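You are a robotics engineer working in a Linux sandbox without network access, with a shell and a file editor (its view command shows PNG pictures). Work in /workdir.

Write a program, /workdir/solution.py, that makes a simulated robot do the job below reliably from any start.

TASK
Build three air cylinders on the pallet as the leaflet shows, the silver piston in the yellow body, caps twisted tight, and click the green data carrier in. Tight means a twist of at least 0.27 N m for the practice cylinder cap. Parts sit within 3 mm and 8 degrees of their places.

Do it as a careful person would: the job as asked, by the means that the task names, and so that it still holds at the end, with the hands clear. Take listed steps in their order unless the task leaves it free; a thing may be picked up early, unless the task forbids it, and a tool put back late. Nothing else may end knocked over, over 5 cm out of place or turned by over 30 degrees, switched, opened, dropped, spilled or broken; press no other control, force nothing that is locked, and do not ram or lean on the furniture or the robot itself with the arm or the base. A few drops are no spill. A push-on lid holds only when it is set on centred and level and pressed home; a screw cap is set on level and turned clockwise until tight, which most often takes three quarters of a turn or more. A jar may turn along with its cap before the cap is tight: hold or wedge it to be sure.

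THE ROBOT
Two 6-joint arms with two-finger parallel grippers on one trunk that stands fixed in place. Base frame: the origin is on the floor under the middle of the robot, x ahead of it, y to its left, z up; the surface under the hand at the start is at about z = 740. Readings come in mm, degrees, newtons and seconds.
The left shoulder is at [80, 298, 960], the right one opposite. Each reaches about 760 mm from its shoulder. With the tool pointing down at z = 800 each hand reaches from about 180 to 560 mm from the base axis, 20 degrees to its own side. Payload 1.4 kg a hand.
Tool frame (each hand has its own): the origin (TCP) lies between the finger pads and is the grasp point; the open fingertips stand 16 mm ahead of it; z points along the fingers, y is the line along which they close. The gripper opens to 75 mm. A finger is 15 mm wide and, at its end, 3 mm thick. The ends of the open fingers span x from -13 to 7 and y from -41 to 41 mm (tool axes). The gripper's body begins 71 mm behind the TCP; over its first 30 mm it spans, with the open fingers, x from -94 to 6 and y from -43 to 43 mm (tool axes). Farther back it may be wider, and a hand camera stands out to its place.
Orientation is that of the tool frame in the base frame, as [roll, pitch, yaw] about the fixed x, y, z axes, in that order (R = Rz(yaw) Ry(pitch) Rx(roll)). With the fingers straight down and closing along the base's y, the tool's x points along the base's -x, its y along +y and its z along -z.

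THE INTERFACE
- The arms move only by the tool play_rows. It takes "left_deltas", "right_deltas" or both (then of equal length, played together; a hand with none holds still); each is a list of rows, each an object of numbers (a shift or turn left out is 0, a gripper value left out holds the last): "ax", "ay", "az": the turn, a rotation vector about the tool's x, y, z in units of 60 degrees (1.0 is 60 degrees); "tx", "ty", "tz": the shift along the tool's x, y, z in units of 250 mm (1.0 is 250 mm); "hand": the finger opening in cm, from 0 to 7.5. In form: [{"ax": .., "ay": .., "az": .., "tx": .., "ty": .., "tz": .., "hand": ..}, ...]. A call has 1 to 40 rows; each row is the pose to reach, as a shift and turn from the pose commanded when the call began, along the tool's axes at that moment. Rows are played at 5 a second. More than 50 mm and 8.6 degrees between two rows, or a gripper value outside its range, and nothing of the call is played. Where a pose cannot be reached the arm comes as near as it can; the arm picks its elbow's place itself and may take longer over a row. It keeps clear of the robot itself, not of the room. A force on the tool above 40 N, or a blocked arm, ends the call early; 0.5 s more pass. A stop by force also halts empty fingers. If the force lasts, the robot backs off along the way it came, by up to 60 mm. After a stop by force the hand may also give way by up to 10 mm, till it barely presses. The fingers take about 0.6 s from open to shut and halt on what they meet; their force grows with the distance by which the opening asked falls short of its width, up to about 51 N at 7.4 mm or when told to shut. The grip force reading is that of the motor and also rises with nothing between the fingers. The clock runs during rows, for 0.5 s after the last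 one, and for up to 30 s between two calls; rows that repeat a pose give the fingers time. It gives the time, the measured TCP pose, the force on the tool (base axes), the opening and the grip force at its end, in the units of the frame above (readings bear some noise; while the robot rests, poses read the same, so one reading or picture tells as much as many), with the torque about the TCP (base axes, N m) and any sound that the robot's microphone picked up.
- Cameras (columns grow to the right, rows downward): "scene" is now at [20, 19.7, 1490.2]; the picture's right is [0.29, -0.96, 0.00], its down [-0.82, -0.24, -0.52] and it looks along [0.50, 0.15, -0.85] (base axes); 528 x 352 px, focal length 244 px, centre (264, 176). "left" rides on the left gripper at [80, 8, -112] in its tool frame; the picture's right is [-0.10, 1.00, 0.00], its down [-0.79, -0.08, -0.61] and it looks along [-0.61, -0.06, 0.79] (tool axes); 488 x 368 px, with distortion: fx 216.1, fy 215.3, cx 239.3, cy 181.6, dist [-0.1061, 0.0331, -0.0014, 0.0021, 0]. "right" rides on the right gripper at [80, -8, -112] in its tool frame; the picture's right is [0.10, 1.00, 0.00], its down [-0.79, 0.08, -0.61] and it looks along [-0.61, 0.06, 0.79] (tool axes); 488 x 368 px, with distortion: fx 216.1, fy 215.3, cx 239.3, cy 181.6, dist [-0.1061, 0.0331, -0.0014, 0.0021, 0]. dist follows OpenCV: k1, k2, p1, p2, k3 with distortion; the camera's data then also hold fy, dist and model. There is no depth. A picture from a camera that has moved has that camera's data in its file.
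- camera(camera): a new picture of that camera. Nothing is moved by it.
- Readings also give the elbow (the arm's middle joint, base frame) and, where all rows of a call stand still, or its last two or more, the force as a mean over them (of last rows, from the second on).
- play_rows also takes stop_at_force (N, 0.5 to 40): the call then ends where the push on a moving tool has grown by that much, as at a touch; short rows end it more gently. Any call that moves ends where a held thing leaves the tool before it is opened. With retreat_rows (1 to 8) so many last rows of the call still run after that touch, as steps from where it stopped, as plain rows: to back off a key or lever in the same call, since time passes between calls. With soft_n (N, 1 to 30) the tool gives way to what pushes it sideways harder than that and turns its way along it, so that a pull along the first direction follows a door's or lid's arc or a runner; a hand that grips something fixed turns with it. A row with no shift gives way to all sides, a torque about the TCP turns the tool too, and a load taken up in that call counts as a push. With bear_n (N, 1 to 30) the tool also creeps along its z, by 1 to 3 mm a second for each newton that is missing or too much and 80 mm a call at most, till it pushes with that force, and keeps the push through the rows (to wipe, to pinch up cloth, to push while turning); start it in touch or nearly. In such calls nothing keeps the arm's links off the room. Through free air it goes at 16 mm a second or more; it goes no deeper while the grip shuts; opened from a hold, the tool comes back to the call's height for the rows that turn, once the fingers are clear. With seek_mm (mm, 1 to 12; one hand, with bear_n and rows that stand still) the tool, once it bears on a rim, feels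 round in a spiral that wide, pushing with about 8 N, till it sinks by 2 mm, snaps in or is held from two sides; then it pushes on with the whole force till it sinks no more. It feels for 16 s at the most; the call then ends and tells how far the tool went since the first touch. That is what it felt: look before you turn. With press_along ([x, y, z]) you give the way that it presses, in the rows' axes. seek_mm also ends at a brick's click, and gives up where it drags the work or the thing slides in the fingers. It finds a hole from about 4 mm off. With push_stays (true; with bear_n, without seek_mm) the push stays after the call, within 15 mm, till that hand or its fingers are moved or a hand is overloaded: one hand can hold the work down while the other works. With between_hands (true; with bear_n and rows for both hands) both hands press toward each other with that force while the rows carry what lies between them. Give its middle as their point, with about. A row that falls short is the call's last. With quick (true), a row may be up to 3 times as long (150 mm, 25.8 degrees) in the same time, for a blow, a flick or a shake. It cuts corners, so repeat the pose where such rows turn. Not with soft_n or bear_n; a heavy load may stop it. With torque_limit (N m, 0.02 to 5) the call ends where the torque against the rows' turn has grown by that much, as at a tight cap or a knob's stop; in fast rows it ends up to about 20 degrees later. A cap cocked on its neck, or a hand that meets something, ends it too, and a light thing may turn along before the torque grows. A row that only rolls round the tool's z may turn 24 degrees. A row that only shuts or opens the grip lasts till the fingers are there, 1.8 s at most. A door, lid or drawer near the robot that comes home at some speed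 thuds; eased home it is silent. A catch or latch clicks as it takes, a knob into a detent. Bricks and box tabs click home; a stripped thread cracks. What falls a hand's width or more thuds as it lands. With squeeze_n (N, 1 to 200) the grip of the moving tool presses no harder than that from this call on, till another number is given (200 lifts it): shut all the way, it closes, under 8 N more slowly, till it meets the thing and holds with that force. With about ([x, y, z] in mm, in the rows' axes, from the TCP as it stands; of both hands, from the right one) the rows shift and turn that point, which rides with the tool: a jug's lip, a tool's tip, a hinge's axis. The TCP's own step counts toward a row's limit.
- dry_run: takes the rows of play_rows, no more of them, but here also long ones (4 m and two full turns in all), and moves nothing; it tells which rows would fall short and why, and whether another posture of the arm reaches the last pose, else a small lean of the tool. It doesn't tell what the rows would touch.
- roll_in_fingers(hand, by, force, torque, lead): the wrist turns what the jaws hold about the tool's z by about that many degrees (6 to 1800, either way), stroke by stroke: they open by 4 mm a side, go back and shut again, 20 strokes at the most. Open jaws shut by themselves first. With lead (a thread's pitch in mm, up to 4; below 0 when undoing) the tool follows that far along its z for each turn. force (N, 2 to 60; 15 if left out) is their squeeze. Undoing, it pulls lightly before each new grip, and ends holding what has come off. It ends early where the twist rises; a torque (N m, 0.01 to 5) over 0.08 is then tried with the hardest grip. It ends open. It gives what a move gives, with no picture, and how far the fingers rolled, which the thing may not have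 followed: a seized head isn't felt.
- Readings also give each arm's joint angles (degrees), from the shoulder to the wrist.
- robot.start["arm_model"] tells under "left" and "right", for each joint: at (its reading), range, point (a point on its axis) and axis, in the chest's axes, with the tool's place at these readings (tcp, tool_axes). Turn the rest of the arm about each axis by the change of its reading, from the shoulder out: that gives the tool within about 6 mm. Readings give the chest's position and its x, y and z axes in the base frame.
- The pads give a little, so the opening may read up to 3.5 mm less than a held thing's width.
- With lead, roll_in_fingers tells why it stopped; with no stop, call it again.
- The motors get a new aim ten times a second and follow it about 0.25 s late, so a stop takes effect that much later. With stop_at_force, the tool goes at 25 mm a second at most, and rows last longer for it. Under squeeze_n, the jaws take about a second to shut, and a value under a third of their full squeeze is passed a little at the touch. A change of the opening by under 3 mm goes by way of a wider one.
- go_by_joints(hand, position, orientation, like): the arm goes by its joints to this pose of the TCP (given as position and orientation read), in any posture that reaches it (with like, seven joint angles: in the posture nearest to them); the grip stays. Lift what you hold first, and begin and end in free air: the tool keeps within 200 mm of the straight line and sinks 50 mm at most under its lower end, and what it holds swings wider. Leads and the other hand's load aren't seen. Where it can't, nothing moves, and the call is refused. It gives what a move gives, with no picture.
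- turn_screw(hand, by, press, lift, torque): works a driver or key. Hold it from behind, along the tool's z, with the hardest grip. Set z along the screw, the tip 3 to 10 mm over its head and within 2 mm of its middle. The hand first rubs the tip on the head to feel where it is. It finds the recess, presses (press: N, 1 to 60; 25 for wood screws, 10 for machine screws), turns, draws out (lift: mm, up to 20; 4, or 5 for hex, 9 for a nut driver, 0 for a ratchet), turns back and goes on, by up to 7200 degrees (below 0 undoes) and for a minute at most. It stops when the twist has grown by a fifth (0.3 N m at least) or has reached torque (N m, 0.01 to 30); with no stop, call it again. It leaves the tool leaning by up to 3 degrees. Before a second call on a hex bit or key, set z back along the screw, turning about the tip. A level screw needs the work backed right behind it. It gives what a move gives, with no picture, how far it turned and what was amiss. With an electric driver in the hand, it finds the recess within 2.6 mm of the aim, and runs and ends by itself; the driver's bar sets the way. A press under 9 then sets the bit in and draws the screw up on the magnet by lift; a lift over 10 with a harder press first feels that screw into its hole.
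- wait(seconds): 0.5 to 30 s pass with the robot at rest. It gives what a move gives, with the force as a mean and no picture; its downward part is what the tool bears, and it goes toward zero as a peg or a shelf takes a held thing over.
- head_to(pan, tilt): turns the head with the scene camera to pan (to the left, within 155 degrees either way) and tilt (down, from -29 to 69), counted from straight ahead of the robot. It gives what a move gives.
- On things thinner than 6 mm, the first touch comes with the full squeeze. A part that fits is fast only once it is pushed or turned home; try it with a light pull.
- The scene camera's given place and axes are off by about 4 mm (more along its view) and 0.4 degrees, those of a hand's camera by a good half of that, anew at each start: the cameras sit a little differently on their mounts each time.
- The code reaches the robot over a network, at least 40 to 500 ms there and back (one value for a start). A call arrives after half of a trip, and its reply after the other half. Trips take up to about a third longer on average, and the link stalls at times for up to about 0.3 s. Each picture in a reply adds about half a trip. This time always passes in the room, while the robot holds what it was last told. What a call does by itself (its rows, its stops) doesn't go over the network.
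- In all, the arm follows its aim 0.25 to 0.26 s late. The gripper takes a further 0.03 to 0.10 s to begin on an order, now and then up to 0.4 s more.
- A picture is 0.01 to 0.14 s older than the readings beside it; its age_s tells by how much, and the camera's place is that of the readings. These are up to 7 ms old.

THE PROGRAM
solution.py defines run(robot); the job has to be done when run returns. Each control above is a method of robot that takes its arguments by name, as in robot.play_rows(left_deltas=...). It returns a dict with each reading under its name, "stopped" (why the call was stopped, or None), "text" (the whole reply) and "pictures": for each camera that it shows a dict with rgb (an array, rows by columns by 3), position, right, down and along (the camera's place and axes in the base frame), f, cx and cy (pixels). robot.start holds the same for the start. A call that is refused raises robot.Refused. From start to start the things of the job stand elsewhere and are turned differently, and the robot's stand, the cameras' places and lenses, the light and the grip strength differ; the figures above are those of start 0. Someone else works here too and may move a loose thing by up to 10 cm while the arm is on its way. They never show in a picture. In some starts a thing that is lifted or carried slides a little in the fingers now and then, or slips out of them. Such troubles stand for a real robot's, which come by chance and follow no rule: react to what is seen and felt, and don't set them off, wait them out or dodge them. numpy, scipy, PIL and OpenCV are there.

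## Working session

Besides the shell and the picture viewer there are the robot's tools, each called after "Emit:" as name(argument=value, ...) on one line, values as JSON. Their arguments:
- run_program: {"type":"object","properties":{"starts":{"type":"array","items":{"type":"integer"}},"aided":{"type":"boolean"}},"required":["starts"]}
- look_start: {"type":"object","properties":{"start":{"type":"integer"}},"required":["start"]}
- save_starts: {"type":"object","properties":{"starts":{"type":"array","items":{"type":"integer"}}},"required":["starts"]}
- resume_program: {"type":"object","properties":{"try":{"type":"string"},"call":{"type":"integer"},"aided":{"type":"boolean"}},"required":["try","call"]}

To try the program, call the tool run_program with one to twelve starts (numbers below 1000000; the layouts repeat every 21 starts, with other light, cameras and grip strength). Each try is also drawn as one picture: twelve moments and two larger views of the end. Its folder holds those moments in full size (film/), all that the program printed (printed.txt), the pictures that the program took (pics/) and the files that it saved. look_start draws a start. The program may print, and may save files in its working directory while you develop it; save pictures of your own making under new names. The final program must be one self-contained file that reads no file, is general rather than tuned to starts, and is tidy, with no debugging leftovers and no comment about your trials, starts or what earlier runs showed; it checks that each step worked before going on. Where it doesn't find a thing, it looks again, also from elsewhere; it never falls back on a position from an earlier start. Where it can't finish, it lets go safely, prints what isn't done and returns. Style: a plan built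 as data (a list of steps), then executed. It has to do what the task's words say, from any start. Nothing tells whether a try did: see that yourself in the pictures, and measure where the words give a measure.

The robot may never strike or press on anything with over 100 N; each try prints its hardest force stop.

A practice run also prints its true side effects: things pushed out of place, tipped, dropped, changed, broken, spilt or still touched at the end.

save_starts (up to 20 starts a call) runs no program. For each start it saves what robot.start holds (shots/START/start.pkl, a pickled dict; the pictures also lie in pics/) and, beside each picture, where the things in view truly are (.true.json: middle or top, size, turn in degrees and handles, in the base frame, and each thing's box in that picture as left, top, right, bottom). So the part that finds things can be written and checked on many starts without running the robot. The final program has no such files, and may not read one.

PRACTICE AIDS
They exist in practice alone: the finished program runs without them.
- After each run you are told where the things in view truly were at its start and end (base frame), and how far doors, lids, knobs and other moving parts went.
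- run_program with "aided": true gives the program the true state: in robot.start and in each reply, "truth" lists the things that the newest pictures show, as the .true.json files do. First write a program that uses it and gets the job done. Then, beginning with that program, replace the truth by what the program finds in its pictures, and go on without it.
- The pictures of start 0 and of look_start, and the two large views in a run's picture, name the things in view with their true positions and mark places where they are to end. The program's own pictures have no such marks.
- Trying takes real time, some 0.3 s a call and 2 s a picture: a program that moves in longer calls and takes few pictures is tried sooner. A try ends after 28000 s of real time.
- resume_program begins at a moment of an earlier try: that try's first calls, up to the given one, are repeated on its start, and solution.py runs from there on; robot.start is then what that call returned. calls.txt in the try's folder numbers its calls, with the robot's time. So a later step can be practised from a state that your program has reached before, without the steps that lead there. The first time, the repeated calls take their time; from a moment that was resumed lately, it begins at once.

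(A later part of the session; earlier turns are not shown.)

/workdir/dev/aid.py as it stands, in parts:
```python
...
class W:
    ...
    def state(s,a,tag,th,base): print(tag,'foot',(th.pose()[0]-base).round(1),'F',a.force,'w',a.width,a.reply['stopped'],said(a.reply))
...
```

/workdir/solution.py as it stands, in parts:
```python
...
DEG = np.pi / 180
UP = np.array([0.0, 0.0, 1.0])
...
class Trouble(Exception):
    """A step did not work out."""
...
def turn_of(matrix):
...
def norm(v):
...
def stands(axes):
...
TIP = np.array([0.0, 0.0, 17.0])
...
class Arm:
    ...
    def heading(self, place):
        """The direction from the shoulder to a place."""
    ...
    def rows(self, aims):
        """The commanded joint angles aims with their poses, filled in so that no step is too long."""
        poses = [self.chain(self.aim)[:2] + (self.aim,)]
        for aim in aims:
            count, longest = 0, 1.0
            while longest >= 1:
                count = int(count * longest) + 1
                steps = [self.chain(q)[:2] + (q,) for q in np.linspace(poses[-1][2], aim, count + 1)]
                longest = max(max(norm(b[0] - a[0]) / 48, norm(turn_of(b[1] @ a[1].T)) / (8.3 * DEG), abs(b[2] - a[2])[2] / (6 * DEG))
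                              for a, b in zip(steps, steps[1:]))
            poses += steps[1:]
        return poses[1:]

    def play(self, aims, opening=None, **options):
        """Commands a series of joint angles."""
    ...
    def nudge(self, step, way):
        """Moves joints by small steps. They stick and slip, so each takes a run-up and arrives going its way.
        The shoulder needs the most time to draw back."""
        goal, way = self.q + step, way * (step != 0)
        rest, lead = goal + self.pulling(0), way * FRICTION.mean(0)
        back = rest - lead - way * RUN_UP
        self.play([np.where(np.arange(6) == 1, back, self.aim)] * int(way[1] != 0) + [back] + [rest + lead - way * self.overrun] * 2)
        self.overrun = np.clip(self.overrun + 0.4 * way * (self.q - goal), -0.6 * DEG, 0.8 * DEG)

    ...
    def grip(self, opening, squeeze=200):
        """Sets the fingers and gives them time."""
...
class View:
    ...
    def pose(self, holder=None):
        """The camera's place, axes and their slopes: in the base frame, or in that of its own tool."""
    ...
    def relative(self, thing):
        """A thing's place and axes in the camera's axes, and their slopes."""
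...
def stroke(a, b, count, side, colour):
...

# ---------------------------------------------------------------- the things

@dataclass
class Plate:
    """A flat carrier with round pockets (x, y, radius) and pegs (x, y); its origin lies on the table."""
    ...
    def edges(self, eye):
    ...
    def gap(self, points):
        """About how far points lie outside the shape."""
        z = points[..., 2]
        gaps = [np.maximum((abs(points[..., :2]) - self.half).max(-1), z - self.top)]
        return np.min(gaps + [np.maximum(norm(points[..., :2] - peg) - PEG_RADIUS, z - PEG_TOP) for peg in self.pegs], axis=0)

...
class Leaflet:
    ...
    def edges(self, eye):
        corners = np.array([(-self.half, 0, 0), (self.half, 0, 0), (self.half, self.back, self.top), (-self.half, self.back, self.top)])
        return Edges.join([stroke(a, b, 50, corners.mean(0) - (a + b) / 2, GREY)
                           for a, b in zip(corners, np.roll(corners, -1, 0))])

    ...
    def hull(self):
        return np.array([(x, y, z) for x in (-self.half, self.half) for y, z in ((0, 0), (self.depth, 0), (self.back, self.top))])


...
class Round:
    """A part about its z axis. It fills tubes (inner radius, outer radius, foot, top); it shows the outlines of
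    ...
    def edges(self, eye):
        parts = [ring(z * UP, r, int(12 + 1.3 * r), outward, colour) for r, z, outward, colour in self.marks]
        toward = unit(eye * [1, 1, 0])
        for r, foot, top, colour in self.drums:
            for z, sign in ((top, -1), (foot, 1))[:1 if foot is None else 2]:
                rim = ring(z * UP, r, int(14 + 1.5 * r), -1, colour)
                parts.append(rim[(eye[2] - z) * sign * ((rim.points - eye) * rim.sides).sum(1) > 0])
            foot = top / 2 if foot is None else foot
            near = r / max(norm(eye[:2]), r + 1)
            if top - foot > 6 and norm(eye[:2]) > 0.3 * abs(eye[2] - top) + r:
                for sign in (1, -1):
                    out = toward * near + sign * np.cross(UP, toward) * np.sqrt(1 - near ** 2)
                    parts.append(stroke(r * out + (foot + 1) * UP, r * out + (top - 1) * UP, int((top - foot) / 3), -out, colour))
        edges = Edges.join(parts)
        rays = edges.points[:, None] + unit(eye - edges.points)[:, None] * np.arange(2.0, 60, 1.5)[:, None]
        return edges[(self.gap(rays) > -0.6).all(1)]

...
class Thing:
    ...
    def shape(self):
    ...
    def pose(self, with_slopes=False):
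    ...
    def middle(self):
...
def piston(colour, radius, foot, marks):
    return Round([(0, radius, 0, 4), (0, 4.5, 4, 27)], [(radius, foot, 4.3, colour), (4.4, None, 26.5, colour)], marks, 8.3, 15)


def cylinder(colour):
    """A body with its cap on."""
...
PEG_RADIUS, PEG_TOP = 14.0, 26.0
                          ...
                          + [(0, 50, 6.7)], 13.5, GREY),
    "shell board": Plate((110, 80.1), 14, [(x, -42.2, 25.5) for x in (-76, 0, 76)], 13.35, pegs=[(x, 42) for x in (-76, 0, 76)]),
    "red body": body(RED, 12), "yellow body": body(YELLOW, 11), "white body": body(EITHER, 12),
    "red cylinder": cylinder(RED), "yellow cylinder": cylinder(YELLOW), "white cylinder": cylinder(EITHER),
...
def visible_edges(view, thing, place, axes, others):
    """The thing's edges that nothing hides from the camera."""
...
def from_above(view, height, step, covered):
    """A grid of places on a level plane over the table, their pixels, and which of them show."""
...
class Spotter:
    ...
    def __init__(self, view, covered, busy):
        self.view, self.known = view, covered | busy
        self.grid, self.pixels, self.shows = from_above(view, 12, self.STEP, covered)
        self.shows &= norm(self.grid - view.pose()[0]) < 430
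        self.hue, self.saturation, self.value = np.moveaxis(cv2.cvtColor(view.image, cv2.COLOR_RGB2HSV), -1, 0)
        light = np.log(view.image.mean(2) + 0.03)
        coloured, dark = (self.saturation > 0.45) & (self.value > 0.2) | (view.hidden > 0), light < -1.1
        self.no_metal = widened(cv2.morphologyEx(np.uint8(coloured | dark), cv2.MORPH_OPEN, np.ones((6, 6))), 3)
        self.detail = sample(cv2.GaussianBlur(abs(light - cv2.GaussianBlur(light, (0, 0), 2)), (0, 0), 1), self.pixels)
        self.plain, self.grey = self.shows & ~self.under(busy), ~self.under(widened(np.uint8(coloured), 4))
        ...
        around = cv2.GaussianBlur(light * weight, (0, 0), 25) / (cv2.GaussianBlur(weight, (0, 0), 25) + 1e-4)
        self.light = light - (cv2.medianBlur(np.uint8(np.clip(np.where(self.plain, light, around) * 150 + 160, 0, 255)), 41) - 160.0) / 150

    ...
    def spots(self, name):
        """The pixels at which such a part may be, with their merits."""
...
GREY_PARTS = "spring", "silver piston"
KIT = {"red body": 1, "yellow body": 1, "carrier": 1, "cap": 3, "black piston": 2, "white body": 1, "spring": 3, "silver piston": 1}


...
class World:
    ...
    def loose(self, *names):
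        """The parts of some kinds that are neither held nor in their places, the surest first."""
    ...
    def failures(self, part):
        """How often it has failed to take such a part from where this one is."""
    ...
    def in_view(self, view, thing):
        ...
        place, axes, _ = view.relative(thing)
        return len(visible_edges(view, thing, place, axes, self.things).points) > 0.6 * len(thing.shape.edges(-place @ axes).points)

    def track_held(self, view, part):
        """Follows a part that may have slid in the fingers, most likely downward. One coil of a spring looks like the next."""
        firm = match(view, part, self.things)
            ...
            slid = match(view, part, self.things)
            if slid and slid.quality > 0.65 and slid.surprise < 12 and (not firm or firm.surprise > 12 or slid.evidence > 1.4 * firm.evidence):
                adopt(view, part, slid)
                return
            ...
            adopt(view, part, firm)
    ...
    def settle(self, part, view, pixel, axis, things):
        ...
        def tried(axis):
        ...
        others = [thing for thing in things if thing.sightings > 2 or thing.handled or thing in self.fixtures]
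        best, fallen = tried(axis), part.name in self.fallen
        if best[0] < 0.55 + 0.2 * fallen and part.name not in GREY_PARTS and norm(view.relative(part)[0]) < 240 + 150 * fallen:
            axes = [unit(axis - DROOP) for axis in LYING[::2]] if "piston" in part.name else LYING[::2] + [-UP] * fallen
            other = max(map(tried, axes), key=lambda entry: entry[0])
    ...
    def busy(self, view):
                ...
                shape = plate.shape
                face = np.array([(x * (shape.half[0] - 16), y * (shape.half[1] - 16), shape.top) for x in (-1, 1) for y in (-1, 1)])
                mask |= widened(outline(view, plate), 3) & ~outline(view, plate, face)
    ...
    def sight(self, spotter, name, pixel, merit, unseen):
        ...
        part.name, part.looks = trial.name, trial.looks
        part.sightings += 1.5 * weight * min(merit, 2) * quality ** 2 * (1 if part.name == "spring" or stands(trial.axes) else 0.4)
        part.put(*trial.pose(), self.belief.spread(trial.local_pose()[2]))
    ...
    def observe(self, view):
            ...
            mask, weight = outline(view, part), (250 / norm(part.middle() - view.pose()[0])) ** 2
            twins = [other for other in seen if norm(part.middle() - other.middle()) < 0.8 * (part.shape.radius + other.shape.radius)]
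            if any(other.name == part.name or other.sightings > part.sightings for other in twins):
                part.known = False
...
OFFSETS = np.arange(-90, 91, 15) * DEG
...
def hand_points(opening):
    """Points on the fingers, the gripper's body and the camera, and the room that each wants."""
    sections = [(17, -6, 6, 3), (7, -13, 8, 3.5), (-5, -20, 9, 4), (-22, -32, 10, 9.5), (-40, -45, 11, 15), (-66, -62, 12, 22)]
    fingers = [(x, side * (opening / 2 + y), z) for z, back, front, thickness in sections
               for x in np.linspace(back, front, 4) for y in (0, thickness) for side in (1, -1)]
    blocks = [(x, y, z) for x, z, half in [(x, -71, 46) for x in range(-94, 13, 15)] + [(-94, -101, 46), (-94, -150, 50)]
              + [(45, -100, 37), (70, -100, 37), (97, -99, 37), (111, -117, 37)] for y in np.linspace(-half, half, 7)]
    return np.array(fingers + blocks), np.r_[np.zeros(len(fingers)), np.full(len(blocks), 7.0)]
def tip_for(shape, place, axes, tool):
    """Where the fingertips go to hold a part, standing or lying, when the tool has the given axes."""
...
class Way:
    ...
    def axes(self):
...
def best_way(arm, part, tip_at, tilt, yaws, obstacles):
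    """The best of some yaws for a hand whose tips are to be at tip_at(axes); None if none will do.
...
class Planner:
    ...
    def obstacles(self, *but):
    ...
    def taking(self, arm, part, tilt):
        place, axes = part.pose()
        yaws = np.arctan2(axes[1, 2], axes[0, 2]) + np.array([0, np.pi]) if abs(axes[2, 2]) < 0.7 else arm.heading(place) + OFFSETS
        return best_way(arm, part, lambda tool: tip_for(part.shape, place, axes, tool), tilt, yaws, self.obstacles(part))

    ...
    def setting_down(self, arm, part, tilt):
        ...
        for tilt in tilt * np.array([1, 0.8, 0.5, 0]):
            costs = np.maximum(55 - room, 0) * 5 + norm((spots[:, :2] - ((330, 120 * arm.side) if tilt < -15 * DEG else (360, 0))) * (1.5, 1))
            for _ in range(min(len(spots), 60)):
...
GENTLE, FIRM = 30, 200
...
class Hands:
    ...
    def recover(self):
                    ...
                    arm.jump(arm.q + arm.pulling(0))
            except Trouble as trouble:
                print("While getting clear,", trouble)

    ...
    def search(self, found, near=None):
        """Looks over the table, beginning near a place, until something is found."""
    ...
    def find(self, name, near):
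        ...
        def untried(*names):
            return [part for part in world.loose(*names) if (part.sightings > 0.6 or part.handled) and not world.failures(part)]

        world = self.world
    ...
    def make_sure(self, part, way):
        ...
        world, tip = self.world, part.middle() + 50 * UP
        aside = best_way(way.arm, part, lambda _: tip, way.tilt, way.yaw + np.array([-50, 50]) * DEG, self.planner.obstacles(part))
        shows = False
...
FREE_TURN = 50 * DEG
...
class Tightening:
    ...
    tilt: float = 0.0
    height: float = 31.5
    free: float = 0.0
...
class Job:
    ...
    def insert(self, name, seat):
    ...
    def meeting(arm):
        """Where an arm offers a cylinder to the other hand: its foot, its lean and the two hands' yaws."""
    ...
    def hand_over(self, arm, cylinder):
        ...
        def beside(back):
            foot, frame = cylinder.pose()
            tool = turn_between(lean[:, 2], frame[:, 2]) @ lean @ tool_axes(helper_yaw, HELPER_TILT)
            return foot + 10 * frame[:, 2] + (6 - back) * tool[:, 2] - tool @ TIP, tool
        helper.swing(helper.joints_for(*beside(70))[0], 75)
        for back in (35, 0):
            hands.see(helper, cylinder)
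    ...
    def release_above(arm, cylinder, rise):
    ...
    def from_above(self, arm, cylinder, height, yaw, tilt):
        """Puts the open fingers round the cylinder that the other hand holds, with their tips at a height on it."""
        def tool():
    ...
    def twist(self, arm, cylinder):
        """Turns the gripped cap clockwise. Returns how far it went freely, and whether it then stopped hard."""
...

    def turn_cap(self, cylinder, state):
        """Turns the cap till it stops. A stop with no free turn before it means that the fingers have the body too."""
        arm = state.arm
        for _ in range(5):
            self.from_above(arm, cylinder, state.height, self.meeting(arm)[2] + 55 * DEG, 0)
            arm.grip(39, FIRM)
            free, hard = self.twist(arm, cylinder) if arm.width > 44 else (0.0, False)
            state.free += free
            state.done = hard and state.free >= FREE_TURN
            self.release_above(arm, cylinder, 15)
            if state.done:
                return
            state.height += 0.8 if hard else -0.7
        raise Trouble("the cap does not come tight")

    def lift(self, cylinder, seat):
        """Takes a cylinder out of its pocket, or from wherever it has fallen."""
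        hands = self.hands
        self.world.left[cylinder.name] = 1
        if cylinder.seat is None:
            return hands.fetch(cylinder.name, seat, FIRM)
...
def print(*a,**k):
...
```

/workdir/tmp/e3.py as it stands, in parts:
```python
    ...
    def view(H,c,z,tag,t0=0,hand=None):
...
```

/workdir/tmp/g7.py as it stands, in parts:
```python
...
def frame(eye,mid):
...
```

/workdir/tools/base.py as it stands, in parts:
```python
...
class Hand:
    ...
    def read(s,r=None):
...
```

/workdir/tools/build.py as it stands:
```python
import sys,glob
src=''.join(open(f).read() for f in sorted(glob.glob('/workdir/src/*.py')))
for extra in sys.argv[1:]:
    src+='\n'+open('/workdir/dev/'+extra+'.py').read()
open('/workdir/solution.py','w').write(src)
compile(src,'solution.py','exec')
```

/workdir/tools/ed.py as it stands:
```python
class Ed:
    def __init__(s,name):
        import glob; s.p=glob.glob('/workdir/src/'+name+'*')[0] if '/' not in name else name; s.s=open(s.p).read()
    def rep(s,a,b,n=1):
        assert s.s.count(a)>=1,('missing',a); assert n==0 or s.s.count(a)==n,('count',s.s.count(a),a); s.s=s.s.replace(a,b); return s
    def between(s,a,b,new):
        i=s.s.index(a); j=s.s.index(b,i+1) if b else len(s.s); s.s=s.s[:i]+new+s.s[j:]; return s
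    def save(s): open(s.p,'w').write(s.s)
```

```bash
cd /workdir && export OPENBLAS_NUM_THREADS=1 && python - <<'E'
import sys; sys.path.insert(0,'tools')
from ed import Ed
e=Ed('i_')
e.between('''    def turn_cap(self''','''    def lift(''','''    def turn_cap(self, cylinder, state):
        """Turns the cap till it stops. Fingers that shut too far have slipped over its thin flange; a stop with no
        free turn before it means that they have the body too."""
        arm = state.arm
        for _ in range(5):
            self.from_above(arm, cylinder, state.height, self.meeting(arm)[2] + 55 * DEG, 0)
            try:
                arm.grip(39, FIRM)
                free, hard = self.twist(arm, cylinder) if arm.width > 44 else (0.0, False)
            finally:
                state.height -= 0.7 * (arm.width < 44)
            state.height += 0.8 * hard
            state.free += free
            state.done = hard and state.free >= FREE_TURN
            self.release_above(arm, cylinder, 15)
            if state.done:
                return
        raise Trouble("the cap does not come tight")

''')
e.rep('height: float = 31.5','height: float = 31.4')
e.rep('''            except Trouble as trouble:
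                print(action''','''            except (Trouble, ValueError) as trouble:
                print(action''')
e.rep('''            except Trouble as trouble:
                print("While clearing''','''            except (Trouble, ValueError) as trouble:
                print("While clearing''')
e.rep('''            return tip_for(replace(cylinder.shape, hold=level), np.zeros(3), np.eye(3), cylinder.pose()[1].T @ tool()) \\
                @ cylinder.pose()[1].T + cylinder.pose()[0]
''','''            foot, frame = cylinder.pose()
            return foot + frame @ tip_for(replace(cylinder.shape, hold=level), np.zeros(3), np.eye(3), frame.T @ tool())

''')
e.rep('''(6 - back) * tool[:, 2] - tool @ TIP, tool
''','''(6 - back) * tool[:, 2] - tool @ TIP, tool

''')
e.save()
e=Ed('b_')
e.rep('''                longest = max(max(norm(b[0] - a[0]) / 48, norm(turn_of(b[1] @ a[1].T)) / (8.3 * DEG), abs(b[2] - a[2])[2] / (6 * DEG))
                              for a, b in zip(steps, steps[1:]))''','''                longest = max(max(norm(b[0] - a[0]) / 48, norm(turn_of(b[1] @ a[1].T)) / (8.3 * DEG),
                                  abs(b[2] - a[2])[2] / (6 * DEG)) for a, b in zip(steps, steps[1:]))''')
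e.rep('''        self.play([np.where(np.arange(6) == 1, back, self.aim)] * int(way[1] != 0) + [back] + [rest + lead - way * self.overrun] * 2)''',
'''        shoulder_first = [np.where(np.arange(6) == 1, back, self.aim)] if way[1] else []
        self.play(shoulder_first + [back] + [rest + lead - way * self.overrun] * 2)''')
e.save()
e=Ed('d_')
e.rep('''        return np.min(gaps + [np.maximum(norm(points[..., :2] - peg) - PEG_RADIUS, z - PEG_TOP) for peg in self.pegs], axis=0)''',
'''        gaps += [np.maximum(norm(points[..., :2] - peg) - PEG_RADIUS, z - PEG_TOP) for peg in self.pegs]
        return np.min(gaps, axis=0)''')
e.rep('''        corners = np.array([(-self.half, 0, 0), (self.half, 0, 0), (self.half, self.back, self.top), (-self.half, self.back, self.top)])''',
'''        corners = np.array([(-1, 0, 0), (1, 0, 0), (1, 1, 1), (-1, 1, 1)]) * (self.half, self.back, self.top)''')
e.rep('''        return np.array([(x, y, z) for x in (-self.half, self.half) for y, z in ((0, 0), (self.depth, 0), (self.back, self.top))])''',
'''        section = (0, 0), (self.depth, 0), (self.back, self.top)
        return np.array([(x, y, z) for x in (-self.half, self.half) for y, z in section])''')
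e.rep('''                    parts.append(stroke(r * out + (foot + 1) * UP, r * out + (top - 1) * UP, int((top - foot) / 3), -out, colour))''',
'''                    ends = r * out + (foot + 1) * UP, r * out + (top - 1) * UP
                    parts.append(stroke(*ends, int((top - foot) / 3), -out, colour))''')
e.rep('''    return Round([(0, radius, 0, 4), (0, 4.5, 4, 27)], [(radius, foot, 4.3, colour), (4.4, None, 26.5, colour)], marks, 8.3, 15)''',
'''    return Round([(0, radius, 0, 4), (0, 4.5, 4, 27)], [(radius, foot, 4.3, colour), (4.4, None, 26.5, colour)],
                 marks, 8.3, 15)''')
e.rep('''    "shell board": Plate((110, 80.1), 14, [(x, -42.2, 25.5) for x in (-76, 0, 76)], 13.35, pegs=[(x, 42) for x in (-76, 0, 76)]),''',
'''    "shell board": Plate((110, 80.1), 14, [(x, -42.2, 25.5) for x in (-76, 0, 76)], 13.35,
                         pegs=[(x, 42) for x in (-76, 0, 76)]),''')
e.save()
e=Ed('e_')
e.rep('''        self.light = light - (cv2.medianBlur(np.uint8(np.clip(np.where(self.plain, light, around) * 150 + 160, 0, 255)), 41) - 160.0) / 150''',
'''        levels = np.uint8(np.clip(np.where(self.plain, light, around) * 150 + 160, 0, 255))
        self.light = light - (cv2.medianBlur(levels, 41) - 160.0) / 150''')
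e.save()
e=Ed('f_')
e.rep('''KIT = {"red body": 1, "yellow body": 1, "carrier": 1, "cap": 3, "black piston": 2, "white body": 1, "spring": 3, "silver piston": 1}''',
'''KIT = {"red body": 1, "yellow body": 1, "carrier": 1, "cap": 3, "black piston": 2, "white body": 1, "spring": 3,
       "silver piston": 1}''')
e.rep('''        return len(visible_edges(view, thing, place, axes, self.things).points) > 0.6 * len(thing.shape.edges(-place @ axes).points)''',
'''        shown, whole = visible_edges(view, thing, place, axes, self.things), thing.shape.edges(-place @ axes)
        return len(shown.points) > 0.6 * len(whole.points)''')
e.rep('''        """Follows a part that may have slid in the fingers, most likely downward. One coil of a spring looks like the next."""''',
'''        """Follows a part that may have slid in the fingers, most likely downward. A spring is not searched for so
        widely, since one coil looks like the next."""''')
e.rep('''            if slid and slid.quality > 0.65 and slid.surprise < 12 and (not firm or firm.surprise > 12 or slid.evidence > 1.4 * firm.evidence):
''','''            better = slid and (not firm or firm.surprise > 12 or slid.evidence > 1.4 * firm.evidence)
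            if better and slid.quality > 0.65 and slid.surprise < 12:
''')
e.rep('''        best, fallen = tried(axis), part.name in self.fallen
        if best[0] < 0.55 + 0.2 * fallen and part.name not in GREY_PARTS and norm(view.relative(part)[0]) < 240 + 150 * fallen:''',
'''        best, fallen = tried(axis), part.name in self.fallen
        near = norm(view.relative(part)[0]) < 240 + 150 * fallen
        if near and best[0] < 0.55 + 0.2 * fallen and part.name not in GREY_PARTS:''')
e.rep('''                face = np.array([(x * (shape.half[0] - 16), y * (shape.half[1] - 16), shape.top) for x in (-1, 1) for y in (-1, 1)])''',
'''                face = np.array([(x, y, 1) for x in (-1, 1) for y in (-1, 1)]) * np.r_[np.subtract(shape.half, 16), shape.top]''')
e.rep('''        part.sightings += 1.5 * weight * min(merit, 2) * quality ** 2 * (1 if part.name == "spring" or stands(trial.axes) else 0.4)''',
'''        likelihood = 1 if part.name == "spring" or stands(trial.axes) else 0.4
        part.sightings += 1.5 * weight * min(merit, 2) * quality ** 2 * likelihood''')
e.rep('''            twins = [other for other in seen if norm(part.middle() - other.middle()) < 0.8 * (part.shape.radius + other.shape.radius)]''',
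'''            twins = [other for other in seen
                     if norm(part.middle() - other.middle()) < 0.8 * (part.shape.radius + other.shape.radius)]''')
e.save()
e=Ed('g_')
e.rep('''    blocks = [(x, y, z) for x, z, half in [(x, -71, 46) for x in range(-94, 13, 15)] + [(-94, -101, 46), (-94, -150, 50)]
              + [(45, -100, 37), (70, -100, 37), (97, -99, 37), (111, -117, 37)] for y in np.linspace(-half, half, 7)]''',
'''    housing = [(x, -71, 46) for x in range(-94, 13, 15)] + [(-94, -101, 46), (-94, -150, 50)]
    camera = [(45, -100, 37), (70, -100, 37), (97, -99, 37), (111, -117, 37)]
    blocks = [(x, y, z) for x, z, half in housing + camera for y in np.linspace(-half, half, 7)]''')
e.rep('''    sections = [(17, -6, 6, 3), (7, -13, 8, 3.5), (-5, -20, 9, 4), (-22, -32, 10, 9.5), (-40, -45, 11, 15), (-66, -62, 12, 22)]''',
'''    sections = [(17, -6, 6, 3), (7, -13, 8, 3.5), (-5, -20, 9, 4), (-22, -32, 10, 9.5), (-40, -45, 11, 15),
                (-66, -62, 12, 22)]''')
e.rep('''        yaws = np.arctan2(axes[1, 2], axes[0, 2]) + np.array([0, np.pi]) if abs(axes[2, 2]) < 0.7 else arm.heading(place) + OFFSETS
''','''        lying = abs(axes[2, 2]) < 0.7
        yaws = np.arctan2(axes[1, 2], axes[0, 2]) + np.array([0, np.pi]) if lying else arm.heading(place) + OFFSETS
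''')
e.rep('''            costs = np.maximum(55 - room, 0) * 5 + norm((spots[:, :2] - ((330, 120 * arm.side) if tilt < -15 * DEG else (360, 0))) * (1.5, 1))''',
'''            handiest = (330, 120 * arm.side) if tilt < -15 * DEG else (360, 0)
            costs = np.maximum(55 - room, 0) * 5 + norm((spots[:, :2] - handiest) * (1.5, 1))''')
e.save()
e=Ed('h_')
e.rep('''            return [part for part in world.loose(*names) if (part.sightings > 0.6 or part.handled) and not world.failures(part)]''',
'''            return [part for part in world.loose(*names)
                    if (part.sightings > 0.6 or part.handled) and not world.failures(part)]''')
e.rep('''        aside = best_way(way.arm, part, lambda _: tip, way.tilt, way.yaw + np.array([-50, 50]) * DEG, self.planner.obstacles(part))''',
'''        yaws = way.yaw + np.array([-50, 50]) * DEG
        aside = best_way(way.arm, part, lambda _: tip, way.tilt, yaws, self.planner.obstacles(part))''')
e.save()
e=Ed('d_')
e.rep('''

# ---------------------------------------------------------------- the things''' if False else '# ---------------------------------------------------------------- the things','# ---------------------------------------------------------------- the things')
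e.save()
E
python tools/build.py && python - <<'E'
import re
s=open('/workdir/solution.py').read()
for m in re.finditer(r'(\n+)# -{20,} (.*)\n',s): print(len(m.group(1)),m.group(2))
print([i+1 for i,l in enumerate(s.splitlines()) if len(l)>127], len(s.splitlines()))
print([l for l in s.splitlines() if re.search(r'start\b|trial|run ',l) and ('#' in l or '"""' in l)])
E
NEW=1 timeout 500 python tools/rp.py 036_start108 > tmp/o.txt 2>&1; tail -3 tmp/o.txt; diff <(grep -v cpu tmp/o.txt | head -150) <(grep -v cpu runs/036_start108/trace.txt | head -150) | head -20
```

```text
3 geometry
3 the arms
1 pictures
3 the things
4 finding things
3 what is where
3 ways to hold a part
3 looking about, taking and putting
3 the job
[] 2263
['    """Three channels that tell how strongly edges run and in which direction, whichever side is the brighter."""']
  #887   held [ 5.6 -0.1 36.3] w 46.8 q0.80 n14 s0 [0.  0.1 0.1] true [504.0, 74.0] z[802.0, 833.0] tilt 1 yaw 13.0 est-true [-2.6  6.  -0.2]
  #907 handed over [ 9.9 -0.   7.3] 46.8
replay ends at 926
105c105
<   #808 from above [-0.5 -1.2 32.1] 61.9 true [375.0, 63.0] z[857.0, 914.0] tilt 35 yaw 79.0 est-true [-1.5  5.   1.1]
---
>   #808 from above [-0.5 -1.3 32.1] 61.9 true [375.0, 63.0] z[857.0, 914.0] tilt 35 yaw 79.0 est-true [-1.5  5.   1.1]
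107c107
<   #832 from above [ 0.7 -1.1 20.9] 62.4 true [375.0, 60.0] z[851.0, 909.0] tilt 36 yaw 79.0 est-true [-2.5  5.3 -0.5]
---
>   #832 from above [ 0.7 -1.1 20.9] 62.4 true [375.0, 60.0] z[851.0, 909.0] tilt 36 yaw 79.0 est-true [-2.4  5.3 -0.5]
114c114,134
< replay ends at 926
---
>   #913 from above [ 0.1  0.5 31.8] 61.9 true [377.0, 63.0] z[861.0, 922.0] tilt 35 yaw -5.0 est-true [-1.7  5.6  0.8]
>   #922 twist 0.04 0.05 0.06 0.04 0.17 0.23 0.36 0.86 w 46.6 free 79 True
>   #934 from above [ 2.  -0.7 20.8] 61.7 true [377.0, 63.0] z[855.0, 916.0] tilt 36 yaw -5.0 est-true [-3.2  4.8  0.2]
>   #945 carry_to left yaw -26 tilt 15
>   #958   sink yellow cylinder at rim [-0.3 -0.1] from 7.9 to [-0.9  0.1 -4.5] err [-0.6 -0.1 -0.2]
>   #963   seated true [506.0, 73.0] z[762.0, 792.0] tilt 0 yaw 13.0 est-true [-1.8  5.8 -0. ]
>   #969 take white cylinder [503.8   4.5 779.7] l yaw-34 tilt20 c-29.3 lean 0
>   #982   held [ 8.8  0.1 35.7] w 46.8 none true [503.0, 1.0] z[799.0, 830.0] tilt 1 yaw 33.0 est-true [-2.1  5.5  0.7]
>   #1005 handed over [7.9 0.  7.5] 46.8
```

```bash
cd /workdir && python - <<'E'
import glob
for k,f in enumerate(sorted(glob.glob('src/*.py'))):
    s=open(f).read().strip('\n')+'\n'
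    open(f,'w').write(('\n\n' if k else '')+s)
E
python tools/build.py && grep -c "" solution.py && grep -nE "truth|pickle|open\(|imwrite|say\(" solution.py; rm -rf src_037; cp -r src src_037; cp solution.py final_037.py; tail -22 solution.py
```

```text
2264
123:        """Takes in that slopes @ (truth - mean) was measured as miss, with covariance noise."""
        self.bodies[station].seat = seat.spot
        self.world.use_up(cylinder.name)


PLAN = [
    ("look_around",),
    ("set_body", "red"), ("set_body", "yellow"), ("set_body", "white"),
    ("drop_in", "black piston", "red"), ("drop_in", "silver piston", "yellow"), ("drop_in", "black piston", "white"),
    ("drop_in", "spring", "red"), ("drop_in", "spring", "yellow"), ("drop_in", "spring", "white"),
    ("set_cap", "red"), ("set_cap", "yellow"), ("set_cap", "white"),
    ("tighten", "red"), ("tighten", "yellow"), ("tighten", "white"),
    ("click_carrier",),
]


def run(robot):
    job, steps = Job(robot), list(PLAN)
    while steps and job.carry_out(*steps[0]):
        steps.pop(0)
    job.clear_away()
    for step in steps:
        print("Not done:", *step)
```

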